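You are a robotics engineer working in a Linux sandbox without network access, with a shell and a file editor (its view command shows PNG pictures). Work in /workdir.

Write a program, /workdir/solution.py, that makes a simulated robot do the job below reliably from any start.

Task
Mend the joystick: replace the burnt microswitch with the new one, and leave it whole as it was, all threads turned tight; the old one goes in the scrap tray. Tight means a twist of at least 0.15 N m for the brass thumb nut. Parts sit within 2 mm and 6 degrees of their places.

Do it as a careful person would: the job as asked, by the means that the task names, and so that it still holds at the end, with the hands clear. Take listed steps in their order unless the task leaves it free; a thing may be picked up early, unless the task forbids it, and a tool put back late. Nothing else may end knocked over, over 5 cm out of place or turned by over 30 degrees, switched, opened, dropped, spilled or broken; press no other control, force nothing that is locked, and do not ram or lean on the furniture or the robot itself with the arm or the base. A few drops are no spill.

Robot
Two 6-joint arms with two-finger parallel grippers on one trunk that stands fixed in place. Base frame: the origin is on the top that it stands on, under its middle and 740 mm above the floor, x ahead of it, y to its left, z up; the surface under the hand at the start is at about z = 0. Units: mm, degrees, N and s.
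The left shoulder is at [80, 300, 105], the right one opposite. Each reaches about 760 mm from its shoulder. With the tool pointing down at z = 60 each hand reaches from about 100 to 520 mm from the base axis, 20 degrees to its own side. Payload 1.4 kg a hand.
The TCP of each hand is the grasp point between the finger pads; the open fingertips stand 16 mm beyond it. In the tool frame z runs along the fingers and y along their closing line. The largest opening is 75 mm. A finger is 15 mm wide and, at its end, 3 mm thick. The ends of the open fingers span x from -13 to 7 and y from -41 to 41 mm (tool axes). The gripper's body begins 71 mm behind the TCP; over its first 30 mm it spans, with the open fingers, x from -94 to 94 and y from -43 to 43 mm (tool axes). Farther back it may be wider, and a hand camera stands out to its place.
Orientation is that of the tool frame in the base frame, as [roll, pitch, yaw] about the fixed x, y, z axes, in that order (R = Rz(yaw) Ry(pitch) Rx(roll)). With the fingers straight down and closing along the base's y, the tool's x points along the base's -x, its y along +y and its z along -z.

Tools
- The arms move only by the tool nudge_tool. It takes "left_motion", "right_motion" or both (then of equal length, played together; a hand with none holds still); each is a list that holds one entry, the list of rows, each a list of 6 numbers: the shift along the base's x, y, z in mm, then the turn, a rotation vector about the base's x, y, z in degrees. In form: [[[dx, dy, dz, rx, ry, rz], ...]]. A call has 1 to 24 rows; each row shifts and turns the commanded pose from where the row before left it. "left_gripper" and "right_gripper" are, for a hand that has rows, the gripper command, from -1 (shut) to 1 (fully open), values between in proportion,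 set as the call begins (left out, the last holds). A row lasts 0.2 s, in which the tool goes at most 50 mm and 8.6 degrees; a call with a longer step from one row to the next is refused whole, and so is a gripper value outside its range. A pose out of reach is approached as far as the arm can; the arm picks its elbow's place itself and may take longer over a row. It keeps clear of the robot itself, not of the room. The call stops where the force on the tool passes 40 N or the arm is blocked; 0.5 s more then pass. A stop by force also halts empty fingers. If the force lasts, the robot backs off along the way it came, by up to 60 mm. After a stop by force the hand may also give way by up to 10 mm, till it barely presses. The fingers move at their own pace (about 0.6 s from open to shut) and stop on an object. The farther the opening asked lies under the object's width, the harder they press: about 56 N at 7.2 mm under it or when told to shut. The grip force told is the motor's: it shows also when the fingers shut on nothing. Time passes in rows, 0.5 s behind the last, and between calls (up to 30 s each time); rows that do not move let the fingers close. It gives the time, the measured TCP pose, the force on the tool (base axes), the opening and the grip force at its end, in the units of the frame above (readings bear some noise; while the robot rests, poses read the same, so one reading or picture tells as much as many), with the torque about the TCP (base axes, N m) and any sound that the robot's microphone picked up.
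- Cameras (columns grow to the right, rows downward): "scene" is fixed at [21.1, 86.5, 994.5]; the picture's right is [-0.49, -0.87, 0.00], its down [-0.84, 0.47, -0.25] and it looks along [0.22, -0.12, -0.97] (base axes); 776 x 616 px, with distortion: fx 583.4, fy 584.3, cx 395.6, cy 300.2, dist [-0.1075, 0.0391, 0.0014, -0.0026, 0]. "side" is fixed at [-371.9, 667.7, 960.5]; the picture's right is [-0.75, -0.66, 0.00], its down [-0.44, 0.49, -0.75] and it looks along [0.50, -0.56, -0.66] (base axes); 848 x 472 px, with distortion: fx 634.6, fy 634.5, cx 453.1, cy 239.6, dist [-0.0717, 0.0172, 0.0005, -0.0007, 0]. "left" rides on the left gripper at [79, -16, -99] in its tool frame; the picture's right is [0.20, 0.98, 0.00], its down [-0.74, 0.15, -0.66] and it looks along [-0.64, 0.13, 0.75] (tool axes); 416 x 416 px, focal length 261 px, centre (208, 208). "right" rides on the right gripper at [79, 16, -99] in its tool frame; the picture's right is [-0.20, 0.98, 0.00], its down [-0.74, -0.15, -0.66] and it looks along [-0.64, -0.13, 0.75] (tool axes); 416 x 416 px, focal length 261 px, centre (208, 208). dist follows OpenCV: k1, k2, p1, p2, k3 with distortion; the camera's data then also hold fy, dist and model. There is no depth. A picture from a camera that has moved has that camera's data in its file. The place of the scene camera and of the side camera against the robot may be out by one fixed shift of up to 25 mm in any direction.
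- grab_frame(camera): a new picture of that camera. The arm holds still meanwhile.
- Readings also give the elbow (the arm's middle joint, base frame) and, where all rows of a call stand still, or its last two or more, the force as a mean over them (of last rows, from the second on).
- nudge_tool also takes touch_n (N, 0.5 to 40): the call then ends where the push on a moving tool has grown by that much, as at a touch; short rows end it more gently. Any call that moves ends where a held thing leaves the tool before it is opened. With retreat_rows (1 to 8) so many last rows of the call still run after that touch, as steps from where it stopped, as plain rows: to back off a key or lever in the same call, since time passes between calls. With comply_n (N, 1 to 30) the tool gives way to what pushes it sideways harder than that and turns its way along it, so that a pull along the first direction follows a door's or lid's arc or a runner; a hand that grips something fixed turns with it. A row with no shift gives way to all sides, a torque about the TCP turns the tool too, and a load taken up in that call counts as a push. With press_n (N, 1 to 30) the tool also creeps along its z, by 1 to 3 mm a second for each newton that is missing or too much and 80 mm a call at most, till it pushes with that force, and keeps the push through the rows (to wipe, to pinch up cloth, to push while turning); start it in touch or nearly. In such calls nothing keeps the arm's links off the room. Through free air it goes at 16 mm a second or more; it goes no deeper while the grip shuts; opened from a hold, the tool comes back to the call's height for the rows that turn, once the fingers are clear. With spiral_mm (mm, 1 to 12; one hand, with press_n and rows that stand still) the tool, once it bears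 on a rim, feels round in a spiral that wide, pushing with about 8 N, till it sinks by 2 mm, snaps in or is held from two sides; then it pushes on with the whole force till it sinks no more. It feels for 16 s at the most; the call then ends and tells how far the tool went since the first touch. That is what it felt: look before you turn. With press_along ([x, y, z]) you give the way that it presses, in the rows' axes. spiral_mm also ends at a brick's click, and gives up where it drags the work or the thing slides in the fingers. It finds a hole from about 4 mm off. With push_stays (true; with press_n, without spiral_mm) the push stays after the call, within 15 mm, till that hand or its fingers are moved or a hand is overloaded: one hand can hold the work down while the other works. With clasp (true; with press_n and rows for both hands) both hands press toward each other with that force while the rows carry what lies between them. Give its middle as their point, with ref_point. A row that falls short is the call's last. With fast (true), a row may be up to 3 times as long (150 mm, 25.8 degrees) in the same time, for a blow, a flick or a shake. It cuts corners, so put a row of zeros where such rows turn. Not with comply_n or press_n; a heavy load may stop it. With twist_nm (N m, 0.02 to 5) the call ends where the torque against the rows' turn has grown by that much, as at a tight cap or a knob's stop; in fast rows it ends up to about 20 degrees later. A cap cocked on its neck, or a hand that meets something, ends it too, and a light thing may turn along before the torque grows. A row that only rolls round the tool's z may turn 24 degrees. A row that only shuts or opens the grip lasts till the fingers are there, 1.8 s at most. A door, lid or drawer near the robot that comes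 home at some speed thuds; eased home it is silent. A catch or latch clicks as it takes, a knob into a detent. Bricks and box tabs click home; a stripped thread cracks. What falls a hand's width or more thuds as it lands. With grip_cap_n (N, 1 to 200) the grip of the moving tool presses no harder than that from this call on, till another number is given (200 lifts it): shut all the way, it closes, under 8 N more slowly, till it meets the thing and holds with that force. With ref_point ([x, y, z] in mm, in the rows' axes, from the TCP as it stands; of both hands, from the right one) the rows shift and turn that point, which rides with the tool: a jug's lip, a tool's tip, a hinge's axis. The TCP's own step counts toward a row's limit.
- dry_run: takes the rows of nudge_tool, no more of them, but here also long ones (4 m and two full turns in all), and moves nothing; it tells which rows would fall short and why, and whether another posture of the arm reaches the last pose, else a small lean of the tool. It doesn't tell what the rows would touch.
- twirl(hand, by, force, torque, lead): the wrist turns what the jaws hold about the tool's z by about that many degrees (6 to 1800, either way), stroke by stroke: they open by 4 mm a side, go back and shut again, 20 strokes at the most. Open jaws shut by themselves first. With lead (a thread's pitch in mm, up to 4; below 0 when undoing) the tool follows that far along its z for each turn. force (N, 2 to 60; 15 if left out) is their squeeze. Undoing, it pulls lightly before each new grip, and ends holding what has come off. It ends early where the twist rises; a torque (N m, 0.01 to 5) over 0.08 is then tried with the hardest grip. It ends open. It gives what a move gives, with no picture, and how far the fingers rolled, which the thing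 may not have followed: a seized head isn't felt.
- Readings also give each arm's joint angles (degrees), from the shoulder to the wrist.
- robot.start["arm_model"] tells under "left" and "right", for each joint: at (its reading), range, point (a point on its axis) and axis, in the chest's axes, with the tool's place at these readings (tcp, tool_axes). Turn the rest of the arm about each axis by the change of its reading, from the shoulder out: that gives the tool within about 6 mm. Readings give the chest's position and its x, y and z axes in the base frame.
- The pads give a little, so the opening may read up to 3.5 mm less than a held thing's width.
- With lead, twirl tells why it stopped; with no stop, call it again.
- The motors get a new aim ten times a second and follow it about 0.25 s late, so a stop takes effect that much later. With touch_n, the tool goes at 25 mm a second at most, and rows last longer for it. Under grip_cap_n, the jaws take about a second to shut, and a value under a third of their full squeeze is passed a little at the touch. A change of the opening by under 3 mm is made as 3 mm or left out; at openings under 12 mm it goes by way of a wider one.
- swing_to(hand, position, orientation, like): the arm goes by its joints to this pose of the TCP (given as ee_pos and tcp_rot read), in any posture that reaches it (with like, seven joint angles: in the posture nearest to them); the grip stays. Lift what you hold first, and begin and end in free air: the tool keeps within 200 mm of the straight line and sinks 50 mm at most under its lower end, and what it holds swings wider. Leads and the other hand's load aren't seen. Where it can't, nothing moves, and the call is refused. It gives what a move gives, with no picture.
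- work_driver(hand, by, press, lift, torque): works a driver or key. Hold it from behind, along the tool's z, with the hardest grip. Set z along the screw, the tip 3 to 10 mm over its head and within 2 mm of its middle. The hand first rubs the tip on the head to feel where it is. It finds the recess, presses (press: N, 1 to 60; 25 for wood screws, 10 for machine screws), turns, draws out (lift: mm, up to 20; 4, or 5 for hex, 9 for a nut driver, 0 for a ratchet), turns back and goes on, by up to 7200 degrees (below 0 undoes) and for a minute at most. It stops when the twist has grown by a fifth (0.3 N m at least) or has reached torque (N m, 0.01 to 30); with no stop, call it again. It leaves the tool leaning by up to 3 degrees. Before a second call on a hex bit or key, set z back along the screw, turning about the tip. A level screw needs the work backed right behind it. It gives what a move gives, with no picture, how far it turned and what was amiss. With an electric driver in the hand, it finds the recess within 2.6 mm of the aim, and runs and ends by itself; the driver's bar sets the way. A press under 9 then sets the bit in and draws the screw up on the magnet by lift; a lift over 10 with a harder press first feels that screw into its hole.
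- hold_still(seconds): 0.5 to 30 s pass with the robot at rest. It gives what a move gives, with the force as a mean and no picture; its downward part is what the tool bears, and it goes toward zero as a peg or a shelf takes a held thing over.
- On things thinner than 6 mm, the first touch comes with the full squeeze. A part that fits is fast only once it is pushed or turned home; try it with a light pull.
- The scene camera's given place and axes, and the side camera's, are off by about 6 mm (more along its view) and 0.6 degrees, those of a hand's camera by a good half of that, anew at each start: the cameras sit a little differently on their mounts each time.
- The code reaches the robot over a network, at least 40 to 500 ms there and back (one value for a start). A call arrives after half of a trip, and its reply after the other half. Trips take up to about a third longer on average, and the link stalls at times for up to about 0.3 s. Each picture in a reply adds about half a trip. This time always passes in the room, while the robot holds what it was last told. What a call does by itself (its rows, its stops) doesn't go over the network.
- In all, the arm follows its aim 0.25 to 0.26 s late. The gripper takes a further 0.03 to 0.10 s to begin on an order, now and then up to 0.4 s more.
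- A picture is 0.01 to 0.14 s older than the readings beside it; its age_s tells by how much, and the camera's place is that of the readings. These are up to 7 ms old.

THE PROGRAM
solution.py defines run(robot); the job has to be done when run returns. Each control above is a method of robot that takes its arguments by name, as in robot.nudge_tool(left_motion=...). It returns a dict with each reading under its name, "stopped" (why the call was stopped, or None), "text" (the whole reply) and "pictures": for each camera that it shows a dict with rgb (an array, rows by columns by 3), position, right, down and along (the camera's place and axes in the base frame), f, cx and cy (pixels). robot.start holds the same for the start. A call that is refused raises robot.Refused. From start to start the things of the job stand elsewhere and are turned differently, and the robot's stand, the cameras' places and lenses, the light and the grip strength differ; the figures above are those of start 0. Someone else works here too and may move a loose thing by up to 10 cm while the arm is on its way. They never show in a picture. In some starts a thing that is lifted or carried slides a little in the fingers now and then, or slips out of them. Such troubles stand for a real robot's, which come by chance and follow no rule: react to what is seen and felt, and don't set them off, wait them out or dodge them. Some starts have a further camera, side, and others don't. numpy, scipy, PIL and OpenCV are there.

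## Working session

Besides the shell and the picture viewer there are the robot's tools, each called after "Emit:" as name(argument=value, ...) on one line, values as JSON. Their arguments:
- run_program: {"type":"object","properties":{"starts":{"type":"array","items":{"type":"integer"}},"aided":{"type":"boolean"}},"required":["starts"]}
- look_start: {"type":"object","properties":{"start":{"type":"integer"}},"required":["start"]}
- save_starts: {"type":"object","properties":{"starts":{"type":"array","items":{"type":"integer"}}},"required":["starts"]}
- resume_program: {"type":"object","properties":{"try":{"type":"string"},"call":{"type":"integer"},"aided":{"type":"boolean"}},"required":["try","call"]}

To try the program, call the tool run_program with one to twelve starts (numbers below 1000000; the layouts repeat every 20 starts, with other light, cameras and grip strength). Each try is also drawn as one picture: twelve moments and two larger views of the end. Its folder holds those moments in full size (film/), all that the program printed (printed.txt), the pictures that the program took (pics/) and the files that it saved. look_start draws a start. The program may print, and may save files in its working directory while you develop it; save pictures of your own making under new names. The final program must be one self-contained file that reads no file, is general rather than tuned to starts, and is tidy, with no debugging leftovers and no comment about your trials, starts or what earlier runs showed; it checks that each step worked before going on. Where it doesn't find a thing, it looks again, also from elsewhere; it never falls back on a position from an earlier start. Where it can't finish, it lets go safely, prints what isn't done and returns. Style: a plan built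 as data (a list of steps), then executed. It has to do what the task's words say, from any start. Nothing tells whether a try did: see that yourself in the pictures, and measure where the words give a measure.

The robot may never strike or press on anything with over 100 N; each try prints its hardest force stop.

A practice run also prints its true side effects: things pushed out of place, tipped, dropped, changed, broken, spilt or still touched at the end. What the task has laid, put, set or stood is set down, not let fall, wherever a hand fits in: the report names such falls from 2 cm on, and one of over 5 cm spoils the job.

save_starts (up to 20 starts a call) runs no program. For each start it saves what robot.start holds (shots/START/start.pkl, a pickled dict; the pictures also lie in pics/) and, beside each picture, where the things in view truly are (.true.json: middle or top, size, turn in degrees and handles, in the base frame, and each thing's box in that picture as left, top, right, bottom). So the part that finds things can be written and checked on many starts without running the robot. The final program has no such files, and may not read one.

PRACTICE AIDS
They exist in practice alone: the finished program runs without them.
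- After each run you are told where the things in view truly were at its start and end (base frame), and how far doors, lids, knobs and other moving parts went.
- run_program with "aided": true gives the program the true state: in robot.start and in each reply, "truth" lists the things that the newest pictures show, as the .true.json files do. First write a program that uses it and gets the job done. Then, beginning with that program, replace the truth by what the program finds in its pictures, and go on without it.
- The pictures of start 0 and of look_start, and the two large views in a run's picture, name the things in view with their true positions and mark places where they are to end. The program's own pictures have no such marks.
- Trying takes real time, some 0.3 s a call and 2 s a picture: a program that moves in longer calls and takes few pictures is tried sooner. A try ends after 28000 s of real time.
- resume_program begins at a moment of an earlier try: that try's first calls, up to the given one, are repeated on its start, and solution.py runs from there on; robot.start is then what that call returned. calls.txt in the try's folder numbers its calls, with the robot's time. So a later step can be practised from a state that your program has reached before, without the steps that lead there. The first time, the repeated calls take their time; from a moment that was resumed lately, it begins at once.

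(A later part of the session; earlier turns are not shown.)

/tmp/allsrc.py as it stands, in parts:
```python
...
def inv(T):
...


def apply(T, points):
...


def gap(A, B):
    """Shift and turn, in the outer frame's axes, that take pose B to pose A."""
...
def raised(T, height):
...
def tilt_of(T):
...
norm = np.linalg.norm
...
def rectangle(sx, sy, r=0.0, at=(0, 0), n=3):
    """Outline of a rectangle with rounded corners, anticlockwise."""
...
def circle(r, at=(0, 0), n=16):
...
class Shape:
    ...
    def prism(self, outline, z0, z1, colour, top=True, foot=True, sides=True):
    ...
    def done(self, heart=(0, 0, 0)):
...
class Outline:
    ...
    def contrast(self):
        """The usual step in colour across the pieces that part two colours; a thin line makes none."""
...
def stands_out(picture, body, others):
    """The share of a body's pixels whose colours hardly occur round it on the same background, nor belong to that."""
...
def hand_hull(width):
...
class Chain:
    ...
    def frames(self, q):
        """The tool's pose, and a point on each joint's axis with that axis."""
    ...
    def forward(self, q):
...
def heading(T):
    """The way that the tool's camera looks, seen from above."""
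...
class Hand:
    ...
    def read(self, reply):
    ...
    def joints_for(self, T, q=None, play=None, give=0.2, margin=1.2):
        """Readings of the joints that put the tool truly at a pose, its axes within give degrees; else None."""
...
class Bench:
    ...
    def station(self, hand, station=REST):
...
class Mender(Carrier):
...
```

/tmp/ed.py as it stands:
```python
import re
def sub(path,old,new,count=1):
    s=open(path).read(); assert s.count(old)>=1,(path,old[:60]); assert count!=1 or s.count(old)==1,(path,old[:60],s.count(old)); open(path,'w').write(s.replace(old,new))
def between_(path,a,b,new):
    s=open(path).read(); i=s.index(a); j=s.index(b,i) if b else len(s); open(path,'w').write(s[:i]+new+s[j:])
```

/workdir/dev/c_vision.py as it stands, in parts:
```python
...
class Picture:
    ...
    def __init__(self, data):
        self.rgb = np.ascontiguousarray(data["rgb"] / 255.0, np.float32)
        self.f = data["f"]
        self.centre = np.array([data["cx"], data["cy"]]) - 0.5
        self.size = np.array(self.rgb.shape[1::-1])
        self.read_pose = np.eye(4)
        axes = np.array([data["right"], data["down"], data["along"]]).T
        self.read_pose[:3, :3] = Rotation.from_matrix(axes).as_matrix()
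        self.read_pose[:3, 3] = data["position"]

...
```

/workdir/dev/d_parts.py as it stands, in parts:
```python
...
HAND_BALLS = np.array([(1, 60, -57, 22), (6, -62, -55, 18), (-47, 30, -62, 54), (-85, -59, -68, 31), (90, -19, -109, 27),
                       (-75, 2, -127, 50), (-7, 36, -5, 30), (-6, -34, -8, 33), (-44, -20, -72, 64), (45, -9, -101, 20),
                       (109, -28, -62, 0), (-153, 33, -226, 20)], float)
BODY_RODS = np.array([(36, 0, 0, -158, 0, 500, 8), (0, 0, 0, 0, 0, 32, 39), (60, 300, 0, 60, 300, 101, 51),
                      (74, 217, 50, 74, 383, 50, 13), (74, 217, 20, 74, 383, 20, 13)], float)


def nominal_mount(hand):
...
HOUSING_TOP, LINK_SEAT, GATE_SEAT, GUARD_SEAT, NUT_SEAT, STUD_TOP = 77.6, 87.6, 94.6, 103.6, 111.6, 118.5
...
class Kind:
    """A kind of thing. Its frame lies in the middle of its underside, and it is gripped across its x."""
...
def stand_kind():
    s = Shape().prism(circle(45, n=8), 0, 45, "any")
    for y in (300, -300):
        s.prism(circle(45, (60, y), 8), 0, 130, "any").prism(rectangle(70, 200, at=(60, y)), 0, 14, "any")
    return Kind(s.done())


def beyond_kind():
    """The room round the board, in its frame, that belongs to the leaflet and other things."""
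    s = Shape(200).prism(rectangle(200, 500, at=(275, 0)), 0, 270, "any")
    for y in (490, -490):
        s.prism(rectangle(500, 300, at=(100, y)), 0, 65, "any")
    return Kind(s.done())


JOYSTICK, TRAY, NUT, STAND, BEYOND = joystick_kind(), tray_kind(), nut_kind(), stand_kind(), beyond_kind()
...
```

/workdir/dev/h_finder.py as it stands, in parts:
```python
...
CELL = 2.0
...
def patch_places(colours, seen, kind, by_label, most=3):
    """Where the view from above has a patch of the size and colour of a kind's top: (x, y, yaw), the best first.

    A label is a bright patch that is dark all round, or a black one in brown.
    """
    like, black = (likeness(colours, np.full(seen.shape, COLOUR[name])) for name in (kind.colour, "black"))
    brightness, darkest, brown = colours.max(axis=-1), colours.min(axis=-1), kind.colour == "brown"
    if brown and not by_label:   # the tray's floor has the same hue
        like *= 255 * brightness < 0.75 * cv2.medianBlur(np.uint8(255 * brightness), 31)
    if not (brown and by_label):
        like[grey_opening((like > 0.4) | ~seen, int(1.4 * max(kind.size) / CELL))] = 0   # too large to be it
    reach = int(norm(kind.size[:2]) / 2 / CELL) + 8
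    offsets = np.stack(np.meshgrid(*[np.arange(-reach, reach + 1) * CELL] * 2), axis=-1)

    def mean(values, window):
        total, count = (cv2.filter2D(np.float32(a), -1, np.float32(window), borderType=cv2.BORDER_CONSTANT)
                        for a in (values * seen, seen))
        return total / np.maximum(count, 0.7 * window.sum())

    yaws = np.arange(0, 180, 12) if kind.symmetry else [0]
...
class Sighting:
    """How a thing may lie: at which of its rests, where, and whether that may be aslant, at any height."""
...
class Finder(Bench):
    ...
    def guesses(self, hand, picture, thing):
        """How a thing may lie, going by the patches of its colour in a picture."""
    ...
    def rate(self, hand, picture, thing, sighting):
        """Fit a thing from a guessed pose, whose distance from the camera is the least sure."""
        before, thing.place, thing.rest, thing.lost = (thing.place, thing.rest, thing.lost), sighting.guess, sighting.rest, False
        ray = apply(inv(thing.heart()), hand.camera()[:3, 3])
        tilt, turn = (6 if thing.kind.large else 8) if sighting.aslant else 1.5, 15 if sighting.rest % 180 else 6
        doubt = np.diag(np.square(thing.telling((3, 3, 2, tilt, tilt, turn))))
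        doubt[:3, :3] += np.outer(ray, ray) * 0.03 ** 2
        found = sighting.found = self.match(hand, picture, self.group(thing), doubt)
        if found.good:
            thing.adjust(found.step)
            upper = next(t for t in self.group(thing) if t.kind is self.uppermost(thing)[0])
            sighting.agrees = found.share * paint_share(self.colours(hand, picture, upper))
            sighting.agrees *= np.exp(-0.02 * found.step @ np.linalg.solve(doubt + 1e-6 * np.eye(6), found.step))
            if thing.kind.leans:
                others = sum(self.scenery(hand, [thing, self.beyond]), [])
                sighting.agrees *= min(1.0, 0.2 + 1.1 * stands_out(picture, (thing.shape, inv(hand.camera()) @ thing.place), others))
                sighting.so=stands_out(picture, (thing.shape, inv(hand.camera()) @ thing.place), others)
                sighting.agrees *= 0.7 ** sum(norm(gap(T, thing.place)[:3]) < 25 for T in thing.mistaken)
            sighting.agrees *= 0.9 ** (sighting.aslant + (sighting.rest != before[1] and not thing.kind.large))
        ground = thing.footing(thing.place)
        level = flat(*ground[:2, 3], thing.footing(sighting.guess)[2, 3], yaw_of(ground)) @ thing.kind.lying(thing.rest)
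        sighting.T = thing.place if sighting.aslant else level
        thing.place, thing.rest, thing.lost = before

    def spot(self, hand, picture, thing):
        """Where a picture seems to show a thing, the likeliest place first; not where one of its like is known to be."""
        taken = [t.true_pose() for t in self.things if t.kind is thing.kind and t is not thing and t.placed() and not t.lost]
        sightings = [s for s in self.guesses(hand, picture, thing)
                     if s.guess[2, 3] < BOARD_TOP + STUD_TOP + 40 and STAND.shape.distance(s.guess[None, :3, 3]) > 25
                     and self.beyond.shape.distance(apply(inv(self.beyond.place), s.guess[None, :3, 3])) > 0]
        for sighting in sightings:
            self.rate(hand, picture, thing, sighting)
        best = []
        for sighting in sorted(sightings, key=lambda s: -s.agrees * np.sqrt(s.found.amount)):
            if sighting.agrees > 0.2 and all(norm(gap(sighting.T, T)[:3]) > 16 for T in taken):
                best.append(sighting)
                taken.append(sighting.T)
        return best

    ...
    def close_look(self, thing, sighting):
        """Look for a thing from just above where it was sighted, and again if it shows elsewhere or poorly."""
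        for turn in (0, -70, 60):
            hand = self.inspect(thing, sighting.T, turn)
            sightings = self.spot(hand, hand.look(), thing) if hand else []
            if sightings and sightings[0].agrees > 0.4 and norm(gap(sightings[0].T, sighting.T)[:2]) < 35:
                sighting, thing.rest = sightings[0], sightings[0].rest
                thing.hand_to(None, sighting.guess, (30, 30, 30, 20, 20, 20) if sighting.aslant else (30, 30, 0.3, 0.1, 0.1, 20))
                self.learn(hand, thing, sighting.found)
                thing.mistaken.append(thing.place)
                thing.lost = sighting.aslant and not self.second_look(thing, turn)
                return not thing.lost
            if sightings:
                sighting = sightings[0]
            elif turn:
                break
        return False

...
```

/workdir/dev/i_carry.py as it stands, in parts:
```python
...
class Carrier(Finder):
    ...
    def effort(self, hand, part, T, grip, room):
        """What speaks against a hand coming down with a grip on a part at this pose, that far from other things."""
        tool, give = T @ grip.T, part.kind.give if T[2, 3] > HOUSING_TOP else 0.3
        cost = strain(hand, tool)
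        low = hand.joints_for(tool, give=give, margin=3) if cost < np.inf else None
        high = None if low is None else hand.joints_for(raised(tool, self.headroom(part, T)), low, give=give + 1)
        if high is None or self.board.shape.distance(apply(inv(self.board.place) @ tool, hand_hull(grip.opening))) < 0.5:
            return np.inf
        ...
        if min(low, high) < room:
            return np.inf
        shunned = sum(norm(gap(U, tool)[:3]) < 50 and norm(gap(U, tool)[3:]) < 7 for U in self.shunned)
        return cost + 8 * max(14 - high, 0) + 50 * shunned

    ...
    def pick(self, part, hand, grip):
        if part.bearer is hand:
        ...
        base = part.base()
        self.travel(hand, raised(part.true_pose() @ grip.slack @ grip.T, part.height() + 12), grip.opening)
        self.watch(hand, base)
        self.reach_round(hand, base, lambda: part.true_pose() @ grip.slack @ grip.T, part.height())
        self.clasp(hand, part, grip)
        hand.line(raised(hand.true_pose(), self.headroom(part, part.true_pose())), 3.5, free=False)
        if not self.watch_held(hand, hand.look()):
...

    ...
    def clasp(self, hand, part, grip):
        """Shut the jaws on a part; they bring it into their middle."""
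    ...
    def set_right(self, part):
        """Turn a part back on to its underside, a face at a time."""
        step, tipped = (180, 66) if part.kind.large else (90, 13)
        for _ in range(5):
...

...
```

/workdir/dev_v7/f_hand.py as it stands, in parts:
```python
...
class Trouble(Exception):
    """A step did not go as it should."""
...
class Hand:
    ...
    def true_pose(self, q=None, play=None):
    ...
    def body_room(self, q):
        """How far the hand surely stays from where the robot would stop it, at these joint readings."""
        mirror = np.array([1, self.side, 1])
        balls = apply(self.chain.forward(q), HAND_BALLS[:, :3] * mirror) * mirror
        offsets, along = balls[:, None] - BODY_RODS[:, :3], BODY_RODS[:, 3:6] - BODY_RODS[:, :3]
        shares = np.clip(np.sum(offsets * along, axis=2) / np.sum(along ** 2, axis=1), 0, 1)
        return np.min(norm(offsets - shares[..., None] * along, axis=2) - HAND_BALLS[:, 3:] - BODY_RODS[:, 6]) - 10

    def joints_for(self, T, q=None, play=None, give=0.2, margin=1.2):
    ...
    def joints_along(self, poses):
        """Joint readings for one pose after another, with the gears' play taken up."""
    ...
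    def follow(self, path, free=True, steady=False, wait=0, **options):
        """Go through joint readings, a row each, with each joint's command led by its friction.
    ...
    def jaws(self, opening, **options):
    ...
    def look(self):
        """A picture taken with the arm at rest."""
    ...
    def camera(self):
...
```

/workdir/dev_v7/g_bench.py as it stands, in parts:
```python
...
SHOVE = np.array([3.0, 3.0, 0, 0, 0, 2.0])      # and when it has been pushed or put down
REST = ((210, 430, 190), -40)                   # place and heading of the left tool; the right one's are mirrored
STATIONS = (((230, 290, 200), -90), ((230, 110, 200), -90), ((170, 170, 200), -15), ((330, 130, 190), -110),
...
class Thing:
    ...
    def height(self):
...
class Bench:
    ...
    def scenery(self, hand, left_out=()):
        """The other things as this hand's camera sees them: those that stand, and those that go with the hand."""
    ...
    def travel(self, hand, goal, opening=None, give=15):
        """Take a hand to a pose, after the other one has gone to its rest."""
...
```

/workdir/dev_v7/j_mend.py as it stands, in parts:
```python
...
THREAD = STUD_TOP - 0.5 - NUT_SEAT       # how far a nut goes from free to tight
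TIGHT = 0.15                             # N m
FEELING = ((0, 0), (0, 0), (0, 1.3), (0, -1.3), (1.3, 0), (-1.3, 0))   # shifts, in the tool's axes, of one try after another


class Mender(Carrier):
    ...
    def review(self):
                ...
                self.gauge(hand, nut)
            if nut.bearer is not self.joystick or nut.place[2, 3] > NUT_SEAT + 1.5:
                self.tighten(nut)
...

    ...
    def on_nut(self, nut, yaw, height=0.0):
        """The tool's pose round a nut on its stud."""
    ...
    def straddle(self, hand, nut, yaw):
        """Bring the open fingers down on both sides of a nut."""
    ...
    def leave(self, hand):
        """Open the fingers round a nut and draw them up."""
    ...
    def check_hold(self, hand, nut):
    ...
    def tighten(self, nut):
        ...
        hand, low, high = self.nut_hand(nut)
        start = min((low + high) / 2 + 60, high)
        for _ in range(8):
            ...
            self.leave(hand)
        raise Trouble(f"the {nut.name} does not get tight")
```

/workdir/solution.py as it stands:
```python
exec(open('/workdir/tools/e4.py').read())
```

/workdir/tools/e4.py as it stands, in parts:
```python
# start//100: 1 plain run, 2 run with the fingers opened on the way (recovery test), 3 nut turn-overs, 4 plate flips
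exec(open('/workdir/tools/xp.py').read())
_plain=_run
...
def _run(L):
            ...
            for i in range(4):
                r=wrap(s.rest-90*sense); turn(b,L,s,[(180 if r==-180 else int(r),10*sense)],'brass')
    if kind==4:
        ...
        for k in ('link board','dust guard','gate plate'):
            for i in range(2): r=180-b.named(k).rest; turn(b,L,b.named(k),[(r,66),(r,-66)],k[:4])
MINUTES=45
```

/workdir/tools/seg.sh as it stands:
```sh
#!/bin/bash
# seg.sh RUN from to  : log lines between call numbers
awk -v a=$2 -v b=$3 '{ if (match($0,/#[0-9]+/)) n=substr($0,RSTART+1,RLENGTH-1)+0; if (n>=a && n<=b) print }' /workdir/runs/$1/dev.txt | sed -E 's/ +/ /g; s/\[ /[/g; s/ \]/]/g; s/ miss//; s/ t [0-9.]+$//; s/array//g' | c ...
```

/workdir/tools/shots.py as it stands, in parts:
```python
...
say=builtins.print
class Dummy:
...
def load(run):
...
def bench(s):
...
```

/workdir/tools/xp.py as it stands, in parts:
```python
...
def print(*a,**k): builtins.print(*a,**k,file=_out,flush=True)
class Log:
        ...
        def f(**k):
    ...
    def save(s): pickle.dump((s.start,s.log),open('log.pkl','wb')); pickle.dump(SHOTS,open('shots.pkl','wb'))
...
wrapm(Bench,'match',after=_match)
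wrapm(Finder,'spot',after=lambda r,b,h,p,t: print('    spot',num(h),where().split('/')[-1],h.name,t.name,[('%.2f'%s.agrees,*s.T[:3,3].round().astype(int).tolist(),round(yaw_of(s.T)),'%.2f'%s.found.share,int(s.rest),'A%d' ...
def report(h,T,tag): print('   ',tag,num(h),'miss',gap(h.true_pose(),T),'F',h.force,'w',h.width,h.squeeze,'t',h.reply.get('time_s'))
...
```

```bash
cd /workdir && export OMP_NUM_THREADS=1; cat > /tmp/v7.py <<'E'
__name__='x'
exec(open('/workdir/tools/shots.py').read())
st,log,S=load('022_start211')
b,h,pic=bench([s for s in S if s['n']==288][0]); h=b.hands[0]
for st_ in (((210,430,190),-40),((250,490,180),-30),((240,520,170),-20),((270,500,170),0),((230,540,160),20)):
    q=h.joints_for(b.station(h,st_),give=35); T,p,ax=h.chain.frames(q)
    say(st_,q.round(),tilt_of(T).round(),p[2:].round().tolist(), 'hull y', apply(T,hand_hull(75))[:,1].min().round(), apply(T,hand_hull(75)).max(0).round())
E
python /tmp/v7.py; for r in 022_start*; do :; done; grep -h 'meet the other arm' runs/02[012]_*/dev.txt | wc -l; grep -l 'meet the other arm' runs/0[12]?_*/dev.txt; bash tools/seg.sh 022_start304 172 180 200; python - <<'E'
from PIL import Image
ims=[Image.open(f'/workdir/shots/{n}/pics/'+[f for f in sorted(__import__("os").listdir(f'/workdir/shots/{n}/pics')) if f.endswith('scene.png')][0]).resize((582,462)) for n in (1,2,13)]
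m=Image.new('RGB',(582*3,462)); [m.paste(i,(582*k,0)) for k,i in enumerate(ims)]; m.save('/workdir/out/m.png')
E
```

```text
((210, 430, 190), -40) [-35. -20. 106.  85.  81. -73.] 167.0 [[2.0, 260.0, 353.0], [200.0, 396.0, 431.0], [242.0, 425.0, 365.0], [218.0, 402.0, 324.0]] hull y 329.0 [304. 522. 464.]
((250, 490, 180), -30) [-41.  -0.  92.  85.  80. -71.] 169.0 [[73.0, 312.0, 369.0], [258.0, 474.0, 425.0], [292.0, 503.0, 354.0], [269.0, 474.0, 316.0]] hull y 398.0 [351. 578. 453.]
((240, 520, 170), -20) [-47.   5.  88.  85.  79. -68.] 169.0 [[88.0, 330.0, 368.0], [256.0, 512.0, 415.0], [285.0, 544.0, 343.0], [264.0, 511.0, 307.0]] hull y 434.0 [343. 596. 444.]
((270, 500, 170), 0) [-41.   6.  87.  81.  82. -41.] 170.0 [[96.0, 332.0, 368.0], [283.0, 495.0, 415.0], [318.0, 526.0, 345.0], [295.0, 499.0, 306.0]] hull y 431.0 [363. 562. 443.]
((230, 540, 160), 20) [-52.   6.  89.  78.  83. -33.] 170.0 [[90.0, 339.0, 367.0], [243.0, 537.0, 405.0], [272.0, 575.0, 336.0], [254.0, 545.0, 297.0]] hull y 462.0 [333. 617. 433.]
25
runs/020_start60/dev.txt
runs/021_start112/dev.txt
runs/022_start211/dev.txt
runs/022_start304/dev.txt
 spot #172 close_look left left nut [('0.34', 232, 210, 10, 0, '0.80', 0, ''), ('0.23', 224, 130, 100, 0, '0.82', -90, 'A94')]
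 go #173 left [138. 124. 170.] 41 [0.84 -0.09 2.08 -7.07 -2.52 -1.29]
 spot #174 find left left nut [('0.32', 232, 206, 10, 0, '0.87', 0, ''), ('0.20', 223, 198, 22, 134, '0.57', 90, '')]
 go #176 left [210. 430. 190.] -40 [-1.7 -0.32 0.72 4.64 -3.3 1.51]
 #178 nudge_tool {'right_gripper': 1.0} None ['right hand out of reach, approached as far as the arm can: row 4 (row 4: the arm would meet the other arm; short by 3.0 mm and 0.0 degrees)'] 615.6
 #179 nudge_tool {'right_gripper': 1.0} None ['right hand out of reach, approached as far as the arm can: row 1 (row 1: the arm would meet the other arm; short by 4.0 mm and 1.0 degrees)'] 616.4
Trouble: the right arm was stopped on its way
 go #180 right [192. 88. 170.] 71 [-0.99 1.19 -13.3 1.13 -1.73 -0.03]
```

View /workdir/out/m.png

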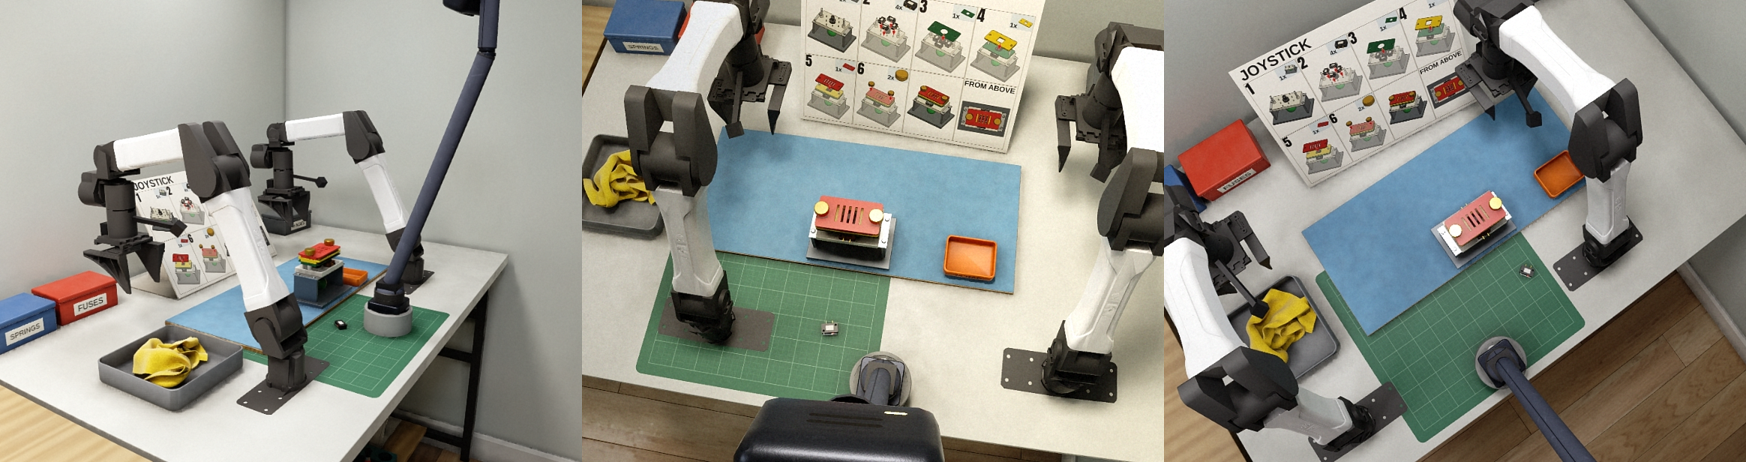

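```bash
cd /workdir && export OMP_NUM_THREADS=1; cat > /tmp/v8.py <<'E'
import json,glob,numpy as np,cv2
ims=[]
for n in (13,1,2,4,5,6,11,12,14,15):
  for f in sorted(glob.glob(f'/workdir/shots/{n}/pics/*.png')):
    if not ('scene' in f or 'side' in f): continue
    c=json.load(open(f[:-4]+'.json')); im=cv2.imread(f); 
    R=np.array([c['right'],c['down'],c['along']]); p=np.array(c['position']); K=np.array([[c.get('f',c.get('fx')),0,c['cx']],[0,c.get('fy',c.get('f')),c['cy']],[0,0,1]]); D=np.array(c.get('dist',[0]*5),float)
    ok=0
    for y,col in ((-500,(0,255,0)),(-600,(0,255,255)),(-700,(0,0,255)),(-800,(255,0,0)),(600,(0,255,255)),(700,(0,0,255))):
        P=np.array([(x,y,0) for x in range(0,601,50)],float); Q=(P-p)@R.T
        keep=(Q[:,2]>0)&(np.abs(Q[:,:2]/Q[:,2:]).max(1)<.9)
        if not keep.any(): continue
        uv=cv2.projectPoints(Q[keep],np.zeros(3),np.zeros(3),K,D)[0].reshape(-1,2)
        for u in uv:
            if 0<u[0]<im.shape[1] and 0<u[1]<im.shape[0]: cv2.circle(im,tuple(int(a) for a in u),3,col,-1); ok+=y<=-600
    if ok>6: cv2.putText(im,str(n),(5,25),0,1,(255,0,255),2); ims.append(cv2.resize(im,(560,400)))
ims=ims[:6]; ims+=[ims[0]*0]*(-len(ims)%3); cv2.imwrite('/workdir/out/m.png',np.vstack([np.hstack(ims[k:k+3]) for k in range(0,len(ims),3)]))
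E
python /tmp/v8.py
```

```text
(no output)
```

View /workdir/out/m.png

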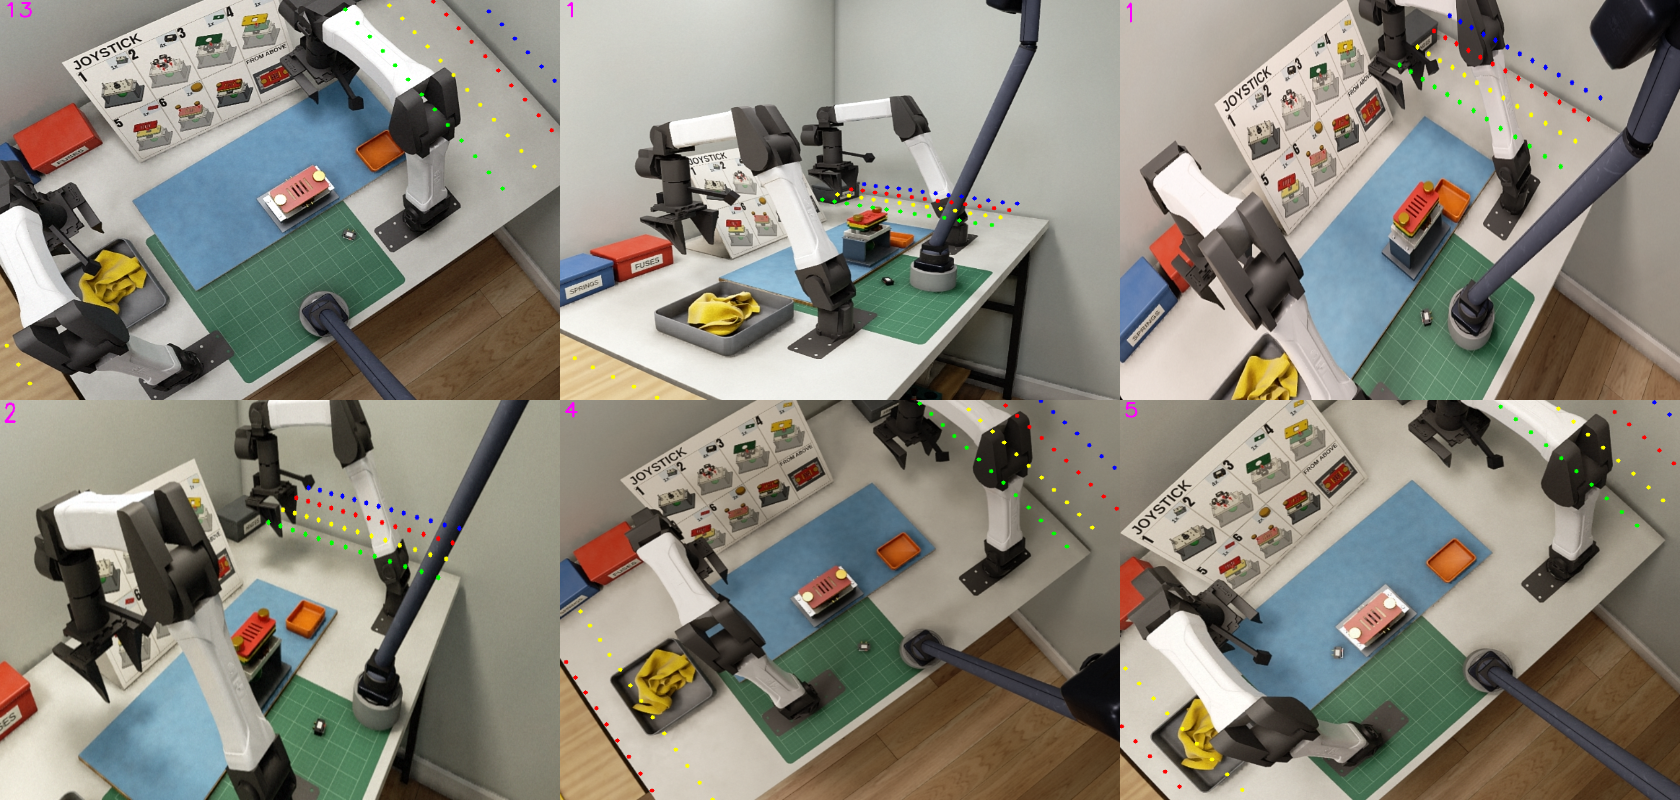

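```bash
cd /workdir && export OMP_NUM_THREADS=1; cat > /tmp/v2.py <<'E'
__name__='x'
exec(open('/workdir/tools/shots.py').read())
for run in ('022_start304','021_start112','020_start60','022_start211'):
  st,log=pickle.load(open(f'/workdir/runs/{run}/log.pkl','rb')); b=Mender(Dummy(st)); seen=[]
  for n,(k,a,r) in enumerate(log):
    if 'meet the other arm' not in r.get('text',''): continue
    o=[]
    for h in b.hands:
        q=np.array(r[h.name+'_joint angles'])[JOINTS]; T,p,ax=h.chain.frames(q)
        o.append((h.name[0]+'*'*(h.name+'_motion' in a),T[:3,3].round().astype(int).tolist(),round(heading(T)),round(180-tilt_of(T)),p[2:5].round().astype(int).tolist()))
    key=np.array(o[0][1]+o[1][1])
    if all(norm(key-s)>25 for s in seen): seen.append(key); say(run,n+1,*o)
E
python /tmp/v2.py
```

```text
022_start304 178 ('l', [208, 438, 194], -37, 14, [[6, 256, 353], [191, 406, 437], [231, 439, 372]]) ('r*', [104, 215, 189], 4, 24, [[85, -79, 275], [109, 127, 418], [116, 191, 365]])
021_start112 185 ('l', [210, 428, 191], -38, 12, [[8, 263, 356], [203, 402, 436], [243, 431, 367]]) ('r*', [85, 133, 157], 24, 16, [[70, -122, 316], [83, 115, 402], [86, 166, 335]])
020_start60 214 ('l', [209, 433, 189], -37, 11, [[14, 265, 357], [205, 411, 434], [243, 440, 365]]) ('r*', [119, 148, 195], 85, 21, [[83, -115, 310], [110, 103, 435], [118, 166, 380]])
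022_start211 290 ('l', [211, 426, 187], -39, 13, [[2, 258, 353], [197, 398, 431], [238, 428, 364]]) ('r*', [75, 135, 149], -13, 21, [[59, -143, 330], [58, 102, 392], [58, 148, 322]])
```

```bash
cd /workdir && export OMP_NUM_THREADS=1; cat > /tmp/ed2.py <<'E'
exec(open('/tmp/ed.py').read())
p='dev/g_bench.py'
sub(p,'REST = ((210, 430, 190), -40)                   #','REST = ((320, 415, 170), -35)                   #')
p='dev/d_parts.py'
sub(p,'''(74, 217, 50, 74, 383, 50, 13), (74, 217, 20, 74, 383, 20, 13)], float)
''','''(74, 217, 50, 74, 383, 50, 13), (74, 217, 20, 74, 383, 20, 13)], float)
OTHER_ELBOW, ELBOW_ROOM = np.array([95, -316, 368]), 145   # of the arm that rests; the wrist stays that far from it
''')
sub(p,'''    return Kind(s.done())


JOYSTICK, TRAY''','''    return Kind(s.prism(rectangle(500, 100, at=(0, -695)), 0, 600, "any").done())


JOYSTICK, TRAY''')
sub(p,'that belongs to the leaflet and other things','that belongs to the leaflet, the wall and other things')
p='dev/f_hand.py'
sub(p,'''        mirror = np.array([1, self.side, 1])
        balls = apply(self.chain.forward(q), HAND_BALLS[:, :3] * mirror) * mirror
''','''        mirror, (tool, joints, _) = np.array([1, self.side, 1]), self.chain.frames(q)
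        balls = apply(tool, HAND_BALLS[:, :3] * mirror) * mirror
''')
sub(p,'''        return np.min(norm(offsets - shares[..., None] * along, axis=2) - HAND_BALLS[:, 3:] - BODY_RODS[:, 6]) - 10
''','''        return min(np.min(norm(offsets - shares[..., None] * along, axis=2) - HAND_BALLS[:, 3:] - BODY_RODS[:, 6]) - 10,
                   norm(joints[3:5] * mirror - OTHER_ELBOW, axis=1).min() - ELBOW_ROOM)
''')
p='dev/i_carry.py'
sub(p,'(180, 66) if','(180, 76) if')
sub(p,'''        self.travel(hand, raised(part.true_pose() @ grip.slack @ grip.T, part.height() + 12), grip.opening)
''','''        self.shunned.append(part.true_pose() @ grip.slack @ grip.T)
        self.travel(hand, raised(self.shunned[-1], part.height() + 12), grip.opening)
''')
sub(p,'''        self.clasp(hand, part, grip)
''','''        self.shunned.pop()
        self.clasp(hand, part, grip)
''')
sub(p,'+ 50 * shunned','+ 70 * shunned')
p='dev/h_finder.py'
between_(p,'''            if thing.kind.leans:
                others''','''            sighting.agrees *= 0.9 **''','''            if thing.kind.leans and thing.kind.large:
                sighting.agrees *= np.clip(found.outline.contrast() / 0.15, 0.3, 1.0)
            elif thing.kind.leans:
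                others = sum(self.scenery(hand, [thing, self.beyond]), [])
                sighting.agrees *= min(1.0, 0.2 + 1.1 * stands_out(picture, (thing.shape, inv(hand.camera()) @ thing.place), others))
            sighting.agrees *= 0.7 ** sum(norm(gap(T, thing.place)[:3]) < 25 for T in thing.mistaken)
''')
between_(p,'''    if brown and not by_label:''','''    reach = int(''','''    if brown:   # the tray has the same hue, but purer
        like *= darkest > 0.15 * brightness
    like[grey_opening((like > 0.4) | ~seen, int(1.4 * max(kind.size) / CELL))] = 0   # too large to be it
''')
sub(p,'def spot(self, hand, picture, thing):','def spot(self, hand, picture, thing, earlier=()):')
sub(p,'''        sightings = [s for s in self.guesses(hand, picture, thing)
                     if s.guess''','''        sightings = [s for s in (*self.guesses(hand, picture, thing), *(Sighting(s.rest, s.T, s.aslant) for s in earlier))
                     if s.guess''')
sub(p,'self.spot(hand, hand.look(), thing) if hand else []','self.spot(hand, hand.look(), thing, [sighting]) if hand else []')
sub(p,'''                thing.mistaken.append(thing.place)
''','''                thing.mistaken += [thing.place] * bool(thing.kind.leans)
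''')
p='dev/j_mend.py'
sub(p,'nut.place[2, 3] > NUT_SEAT + 1.5:','nut.place[2, 3] > NUT_SEAT + 2.5:')
between_(p,'''        start = min((low + high) / 2 + 60, high)''','''        raise Trouble(f"the {nut.name} does not get tight")''','''        start, borne = min((low + high) / 2 + 60, high), 0
        for _ in range(8):
            self.straddle(hand, nut, start)
            hand.jaws(0)
            self.check_hold(hand, nut)
            twists = [0.0]
            for yaw in np.arange(start - 12, low, -12):
                hand.follow(hand.joints_along([self.on_nut(nut, yaw + back) for back in (8, 3, 0)]), free=False)
                twists.append(hand.twist)
                borne += hand.twist > 1.35 * TIGHT
                if borne >= 5 and max(twists[-2:]) > 1.7 * TIGHT:
                    return self.leave(hand)
                if hand.width < NUT.size[0] - 2.5 or abs((inv(hand.true_pose()) @ self.on_nut(nut, yaw))[0, 3]) > WALK:
                    break
            self.leave(hand)
''')
sub(p,'''TIGHT = 0.15                             # N m
''','''TIGHT = 0.15                             # N m
WALK = 5.0                               # how far the pads may roll along a nut that no longer turns
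''')
sub('tools/xp.py',"after=lambda r,b,h,p,t: print('    spot'","after=lambda r,b,h,p,t,*a: print('    spot'")
sub('tools/e4.py','[(r,66),(r,-66)]','[(r,76),(r,-76)]'); sub('tools/e4.py','10*sense','13*sense')
E
python /tmp/ed2.py; cat > /tmp/v9.py <<'E'
__name__='x'
exec(open('/workdir/tools/shots.py').read())
import glob
for run in sorted(glob.glob('/workdir/runs/022_start*1??')+glob.glob('/workdir/runs/022_start200')+glob.glob('/workdir/runs/022_start1213')):
  st,log,S=load(run.split('/')[-1]); out=[]
  for k,s in enumerate(S):
    if 'tighten' not in s['tag'] or 'reach_round' not in s['tag']: continue
    b,h,pic=bench(s); nut=min(map(b.named,('left nut','right nut')),key=lambda t:norm(gap(t.true_pose(),h.true_pose())[:2])); row=[]
    for n in range(s['n'],len(log)):
        kk,a,r=log[n]
        if kk=='grab_frame': break
        h.read(r)
        if h.squeeze>30: row.append('%.2f/%.0f'%(h.twist,(inv(h.true_pose())@b.on_nut(nut,0))[0,3]))
    if row: say(run[-9:],h.name[0],*row)
E
python /tmp/v9.py & timeout 400 python tools/fnd.py 022_start202 burnt 176 178 180 188 190 2>&1 | cut -c1-300; wait
```

```text
_start108 l -0.02/0 0.18/0 0.40/1 0.40/3 0.29/5 0.12/8 0.01/16
_start108 l 0.02/1 0.34/1 0.24/2 0.40/4 0.22/6 0.03/9 0.00/19
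_start108 l 0.05/1 0.32/0 0.22/2 0.38/4 0.24/6 0.10/8 -0.01/19
_start108 l 0.00/1 0.34/1 0.23/-0 0.53/0 0.20/-1 0.49/-0 0.32/1
_start108 r 0.06/-0 0.35/-0 0.30/1 0.41/0 0.29/0 0.21/0
start1101 r -0.03/0 0.35/1 0.34/1 0.47/2 0.42/1 0.33/1
start1101 r 0.05/0 0.46/0 0.34/-1 0.24/-0 0.61/-1 0.32/-0
start1113 r -0.02/-0 0.39/0 0.36/1 0.35/1 0.57/1 0.28/2
start1113 r 0.01/-0 0.37/0 0.44/2 0.29/1 0.49/1 0.43/2
_start119 r 0.00/-0 0.22/1 0.33/1 0.35/0 0.31/1 0.51/0
_start119 r -0.02/-1 0.28/-0 0.15/-1 0.14/-1 0.13/-1 0.08/-1 0.13/-1 0.18/-1 0.19/-1 0.16/-0 0.47/-0 0.29/-0 0.33/0 0.41/0
_start119 r 0.07/0 0.27/-0 0.32/-1 0.46/-1 0.09/-1 0.49/-0 0.26/0
_start119 r 0.04/-0 0.30/-0 0.35/-0 0.40/0 0.18/0 0.50/0 0.22/1
start1213 r -0.02/1 0.35/2 0.44/2 0.37/1 0.25/0 0.56/1
start1213 r -0.03/-1 0.27/0 0.36/0 0.37/1 0.23/1 0.54/1
_start200 l -0.01/0 0.28/0 0.48/0 0.46/0 0.34/1 0.50/1
_start200 r 0.03/1 0.41/1 0.38/0 0.34/0 0.63/-1 0.30/-1
176 ocate/find burnt switch 13.1s [([246, -107, 19], 52, 180)] | 0.54[254, -101, 24] r180 y51 n22 s9.00 c0.23 0.40[239, -115, 28] r-90 y-122 n19 s9.00 c0.27 0.40[267, -89, 20] r180 y-179 n8 s9.00 c0.25
178 close_look burnt switch 13.6s [([246, -107, 19], 52, 180)] | 0.24[248, -103, 24] r180 y51 n49 s9.00 c0.21
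180 close_look burnt switch 9.6s [([246, -107, 19], 52, 180)] | 0.68[247, -102, 24] r180 y52 n60 s9.00 c0.33
188 close_look burnt switch 12.7s [([246, -107, 19], 52, 180)] | 0.24[248, -103, 24] r180 y51 n42 s9.00 c0.17
190 close_look burnt switch 11.8s [([246, -107, 19], 52, 180)] | 0.44[247, -102, 24] r180 y52 n47 s9.00 c0.30
```

```bash
cd /workdir && ls dev tools && wc -l dev/*.py && cat tools/plan.py && cat tools/cover.py
```

```text
dev:
a_geom.py
b_shape.py
c_vision.py
d_parts.py
e_arm.py
f_hand.py
g_bench.py
h_finder.py
i_carry.py
j_mend.py
k_plan.py
x_base.py

tools:
__pycache__
ba.py
cover.py
crop.py
e1.py
e2.py
e3.py
e4.py
fing.py
fing0.py
fnd.py
geo1.py
geo2.py
geo3.py
geo4.py
kerr.py
kerr2.py
kin0.py
lag.py
lag2.py
ld.py
m1.py
mock.py
mont.py
plan.py
rep.py
seg.sh
shots.py
summ.py
x2.py
xp.py
    72 dev/a_geom.py
   128 dev/b_shape.py
   234 dev/c_vision.py
   174 dev/d_parts.py
    48 dev/e_arm.py
   281 dev/f_hand.py
   237 dev/g_bench.py
   289 dev/h_finder.py
   281 dev/i_carry.py
   353 dev/j_mend.py
    49 dev/k_plan.py
    41 dev/x_base.py
  2187 total
# offline check of the motion planning on a layout: perfect sight, kinematic robot
import sys,os; sys.path.insert(0,'/workdir/tools'); os.makedirs('/tmp/mock/'+sys.argv[1],exist_ok=True); os.chdir('/tmp/mock/'+sys.argv[1])
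exec(open('/workdir/tools/xp.py').read())
from mock import Mock
n=int(sys.argv[1]); L=Log(Mock(n)); b=Mender(L)
tr=list({(t['name'],t['centre'][2]<50):t for f in glob.glob(f'/workdir/shots/{n}/pics/*.true.json') for t in json.load(open(f))['things'] if 'centre' in t}.values())
c=[t['centre'] for t in tr if t['name']=='dust guard'][0]
b.joystick.hand_to(None,flat(c[0],c[1],10)); b.board.hand_to(None,flat(c[0]+72,c[1])); b.beyond.hand_to(None,b.board.place)
new=b.named('new switch')
for t in tr:
    if t['name']=='scrap tray': b.tray.hand_to(None,flat(*t['centre'][:2],10,t['yaw']))
    if t['name']=='microswitch' and t['centre'][2]<50: new.hand_to(None,flat(*t['centre'][:2],t['centre'][2]-5,t['yaw']))
if b.tray.lost: b.tray.hand_to(None,flat(c[0]-8,c[1]-215,10))
if new.lost: new.hand_to(None,flat(c[0]-50,c[1]+160,10,77))
Bench.match=lambda s,h,p,g,d: Fit(np.eye(4),.9,50,np.zeros(6),np.zeros((6,6)),np.zeros(6))
Hand.look=lambda s:None
for h in b.hands: h.lag[:]=0; h.learn_lag=lambda *a:None
Mender.seated=lambda *a:True
def sink(s,h,T,short): h.line(T,2.5,free=False); return short>2
Carrier.sink=sink; Mender.work_down=lambda s,h,tool,e: h.line(tool(0),free=False) or True
t0=time.time()
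try:
    P=b.beyond.place; b.beyond.place=None
    for h in b.hands: b.rest(h)
    b.beyond.place=P
    order=['left nut','right nut']
    for k in order: b.unscrew(b.named(k))
    for k in ('dust guard','gate plate','link board'): b.park(b.named(k))
    for k,seat in enumerate(SWITCH_SEATS): b.add(*(("burnt switch", BURNT_SWITCH) if k==1 else ("sound switch", SWITCH)),seat,b.joystick)
    new.seat=SWITCH_SEATS[1]
    b.scrap(b.named('burnt switch')); b.mount(new)
    for k in ('link board','gate plate','dust guard'): b.mount(b.named(k))
    b.comes_off=lambda *a:False
    for k in order[::-1]: b.screw_on(b.named(k))
    b.review(); b.withdraw()
    res='ok'
except Exception as e: print(traceback.format_exc()); res=repr(e); TB=e.__traceback__
picks=[l.split() for l in open('dev.txt') if l.startswith('== pick') or l.startswith('== set_down')]
builtins.print(n,c[:2],res,'cpu %.0f'%(time.time()-t0),'t',L.r.r['time_s'],''.join(p[5][0] if p[1]=='pick' else '.' for p in picks))

if res!='ok' and len(sys.argv)>2:
    tb=TB
    while tb.tb_next: tb=tb.tb_next
    v=tb.tb_frame.f_locals; h=v['hand']; say=builtins.print
    say('ends',[(T[:3,3].round(),round(heading(T)),T[:3,2].round(2),round(r,1)) for T,r,_ in v['ends']],v['best'][0],v['upright'])
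    way=[h.q]+v['best'][1]
    for a,c in zip(way,way[1:]):
        for q in np.linspace(a,c,4)[1:]:
            T=h.true_pose(q); P=apply(T,hand_hull(v['opening']))
            say(q.round(),T[:3,3].round(),[(t.name[:8],round(d)) for t in b.things if t.placed() and t is not h.held and (d:=t.shape.distance(apply(inv(t.true_pose()),P)))<14])
# offline: can the planner take parts from random places on to their seats? usage: cover.py layout seed count [names]
import sys,os; sys.path.insert(0,'/workdir/tools'); _d='/tmp/mock/c%d'%os.getpid(); os.makedirs(_d,exist_ok=True); os.chdir(_d)
exec(open('/workdir/tools/xp.py').read()); say=builtins.print
from mock import Mock
n=int(sys.argv[1]); rng=np.random.default_rng(int(sys.argv[2])); L=Log(Mock(n)); b=Mender(L); place_from_truth(b,n); new=b.named('new switch')
if new.lost: new.hand_to(None,b.joystick.place@flat(-50,160,0,77))
Bench.match=lambda s,h,p,g,d: Fit(np.eye(4),.9,50,np.zeros(6),np.zeros((6,6)),np.zeros(6))
Hand.look=lambda s:None
def _find(s,t): t.lost=False
Finder.find=_find
for h in b.hands: h.lag[:]=0; h.learn_lag=lambda *a:None
Mender.seated=lambda *a:True
def sink(s,h,T,short): h.line(T,2.5,free=False); return short>2
Carrier.sink=sink; Mender.work_down=lambda s,h,tool,e: h.line(tool(0),free=False) or True
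P=b.beyond.place; b.beyond.place=None
for h in b.hands: b.rest(h)
b.beyond.place=P; ST={}
def snap(k): ST[k]=(state(b),copy.deepcopy((L.r.r,L.r.q,L.r.T)))
for k in ('left nut','right nut'): b.unscrew(b.named(k))
for k in ('dust guard','gate plate','link board'): b.park(b.named(k))
for k,seat in enumerate(SWITCH_SEATS): b.add(*(("burnt switch", BURNT_SWITCH) if k==1 else ("sound switch", SWITCH)),seat,b.joystick)
new.seat=SWITCH_SEATS[1]; snap('burnt switch'); b.scrap(b.named('burnt switch'))
for k in ('new switch','link board','gate plate','dust guard'): snap(k); b.mount(b.named(k))
snap('left nut'); b.comes_off=lambda *a:False
names=[k for k in ST if len(sys.argv)<5 or k[:3] in sys.argv[4:]]; bad=0; N=int(sys.argv[3]); J=b.joystick.place
for i in range(N):
    k=names[i%len(names)]; restore(b,ST[k][0]); L.r.r,L.r.q,L.r.T=copy.deepcopy(ST[k][1]); L.log.clear(); t=b.named(k); b.shunned=[]
    MOVED=os.environ.get('MOVED'); t.rest=rng.choice(t.kind.rests) if rng.random()<.5 and not MOVED else 0
    c=J[:2,3] if (rng.random()<.5 and not MOVED) or t.bearer else t.place[:2,3]
    while True:
        T=flat(*(c+(flat(0,0,0,rng.uniform(0,360))[:2,0]*rng.uniform(40,100) if MOVED else rng.normal(size=2)*(60,80))),10,yaw_of(t.true_pose())+rng.uniform(-180,180)*(.1 if MOVED else 1)); pts=apply(T@t.kind.lying(t.rest),t.shape.mid); ob=b.on_board(pts)
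        if ob.max()<0 and not MOVED: T[2,3]=0
        elif b.on_board(T[:3,3])<8: continue
        if all(o.shape.distance(apply(inv(o.true_pose()),pts))>1 for o in b.things if o is not t and o is not b.board and o.placed()): break
    t.hand_to(None,T@t.kind.lying(t.rest)); r0=t.rest; t0=time.time(); c0=L.r.r['time_s']
    try:
        b.scrap(t) if k[0]=='b' else b.start_nut(t,*b.nut_hand(t)) if 'nut' in k else b.mount(t); res=None
    except Trouble as e: res=str(e)[:40]+' in '+'/'.join(f.name for f in traceback.extract_tb(e.__traceback__)[1:4] if f.name!='g'); bad+=1
    if res or time.time()-t0>60: say([(o.name[:4],round(d)) for o in b.things if o is not t and o is not b.board and o.placed() and (d:=o.shape.distance(apply(inv(o.true_pose()),pts)))<20],n,k,'rel',(T[:2,3]-J[:2,3]).round(),'z',T[2,3],'yaw',round(yaw_of(T)),'rest',r0,'->',t.rest,res,'cpu %.0f'%(time.time()-t0),'t',round(L.r.r['time_s']-c0),flush=True)
say(n,'bad',bad,'of',N)
```

```bash
cd /workdir && export OMP_NUM_THREADS=1 && (for n in 0 1 2 3; do timeout 280 python3 tools/plan.py $n 2>&1 | tail -3; done) & (export OMP_NUM_THREADS=1; cd /workdir; for n in 8 11 12 13; do timeout 280 python3 tools/plan.py $n 2>&1 | tail -3; done); wait
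```

```text
0 [248.0, -10.0] ok cpu 16 t 593.0 l.r.r.r.l.rllrrrl
8 [248.0, -60.0] ok cpu 17 t 589.0 r.r.r.r.r.rlrrrrr
11 [248.0, 90.0] ok cpu 17 t 595.8 l.l.l.l.l.lrlllll
1 [198.0, -60.0] ok cpu 26 t 630.2 r.r.r.r.r.rl.rrrrrr
12 [198.0, 90.0] ok cpu 20 t 600.0 l.l.l.l.l.lrlllll
2 [248.0, 90.0] ok cpu 16 t 590.8 l.l.l.l.l.lllllll
13 [248.0, -110.0] Trouble('no clear way for the left arm') cpu 19 t 269.6 r.r.r.r.r.rl
3 [198.0, -10.0] ok cpu 23 t 589.8 l.r.r.r.l.rrlrrrl
```

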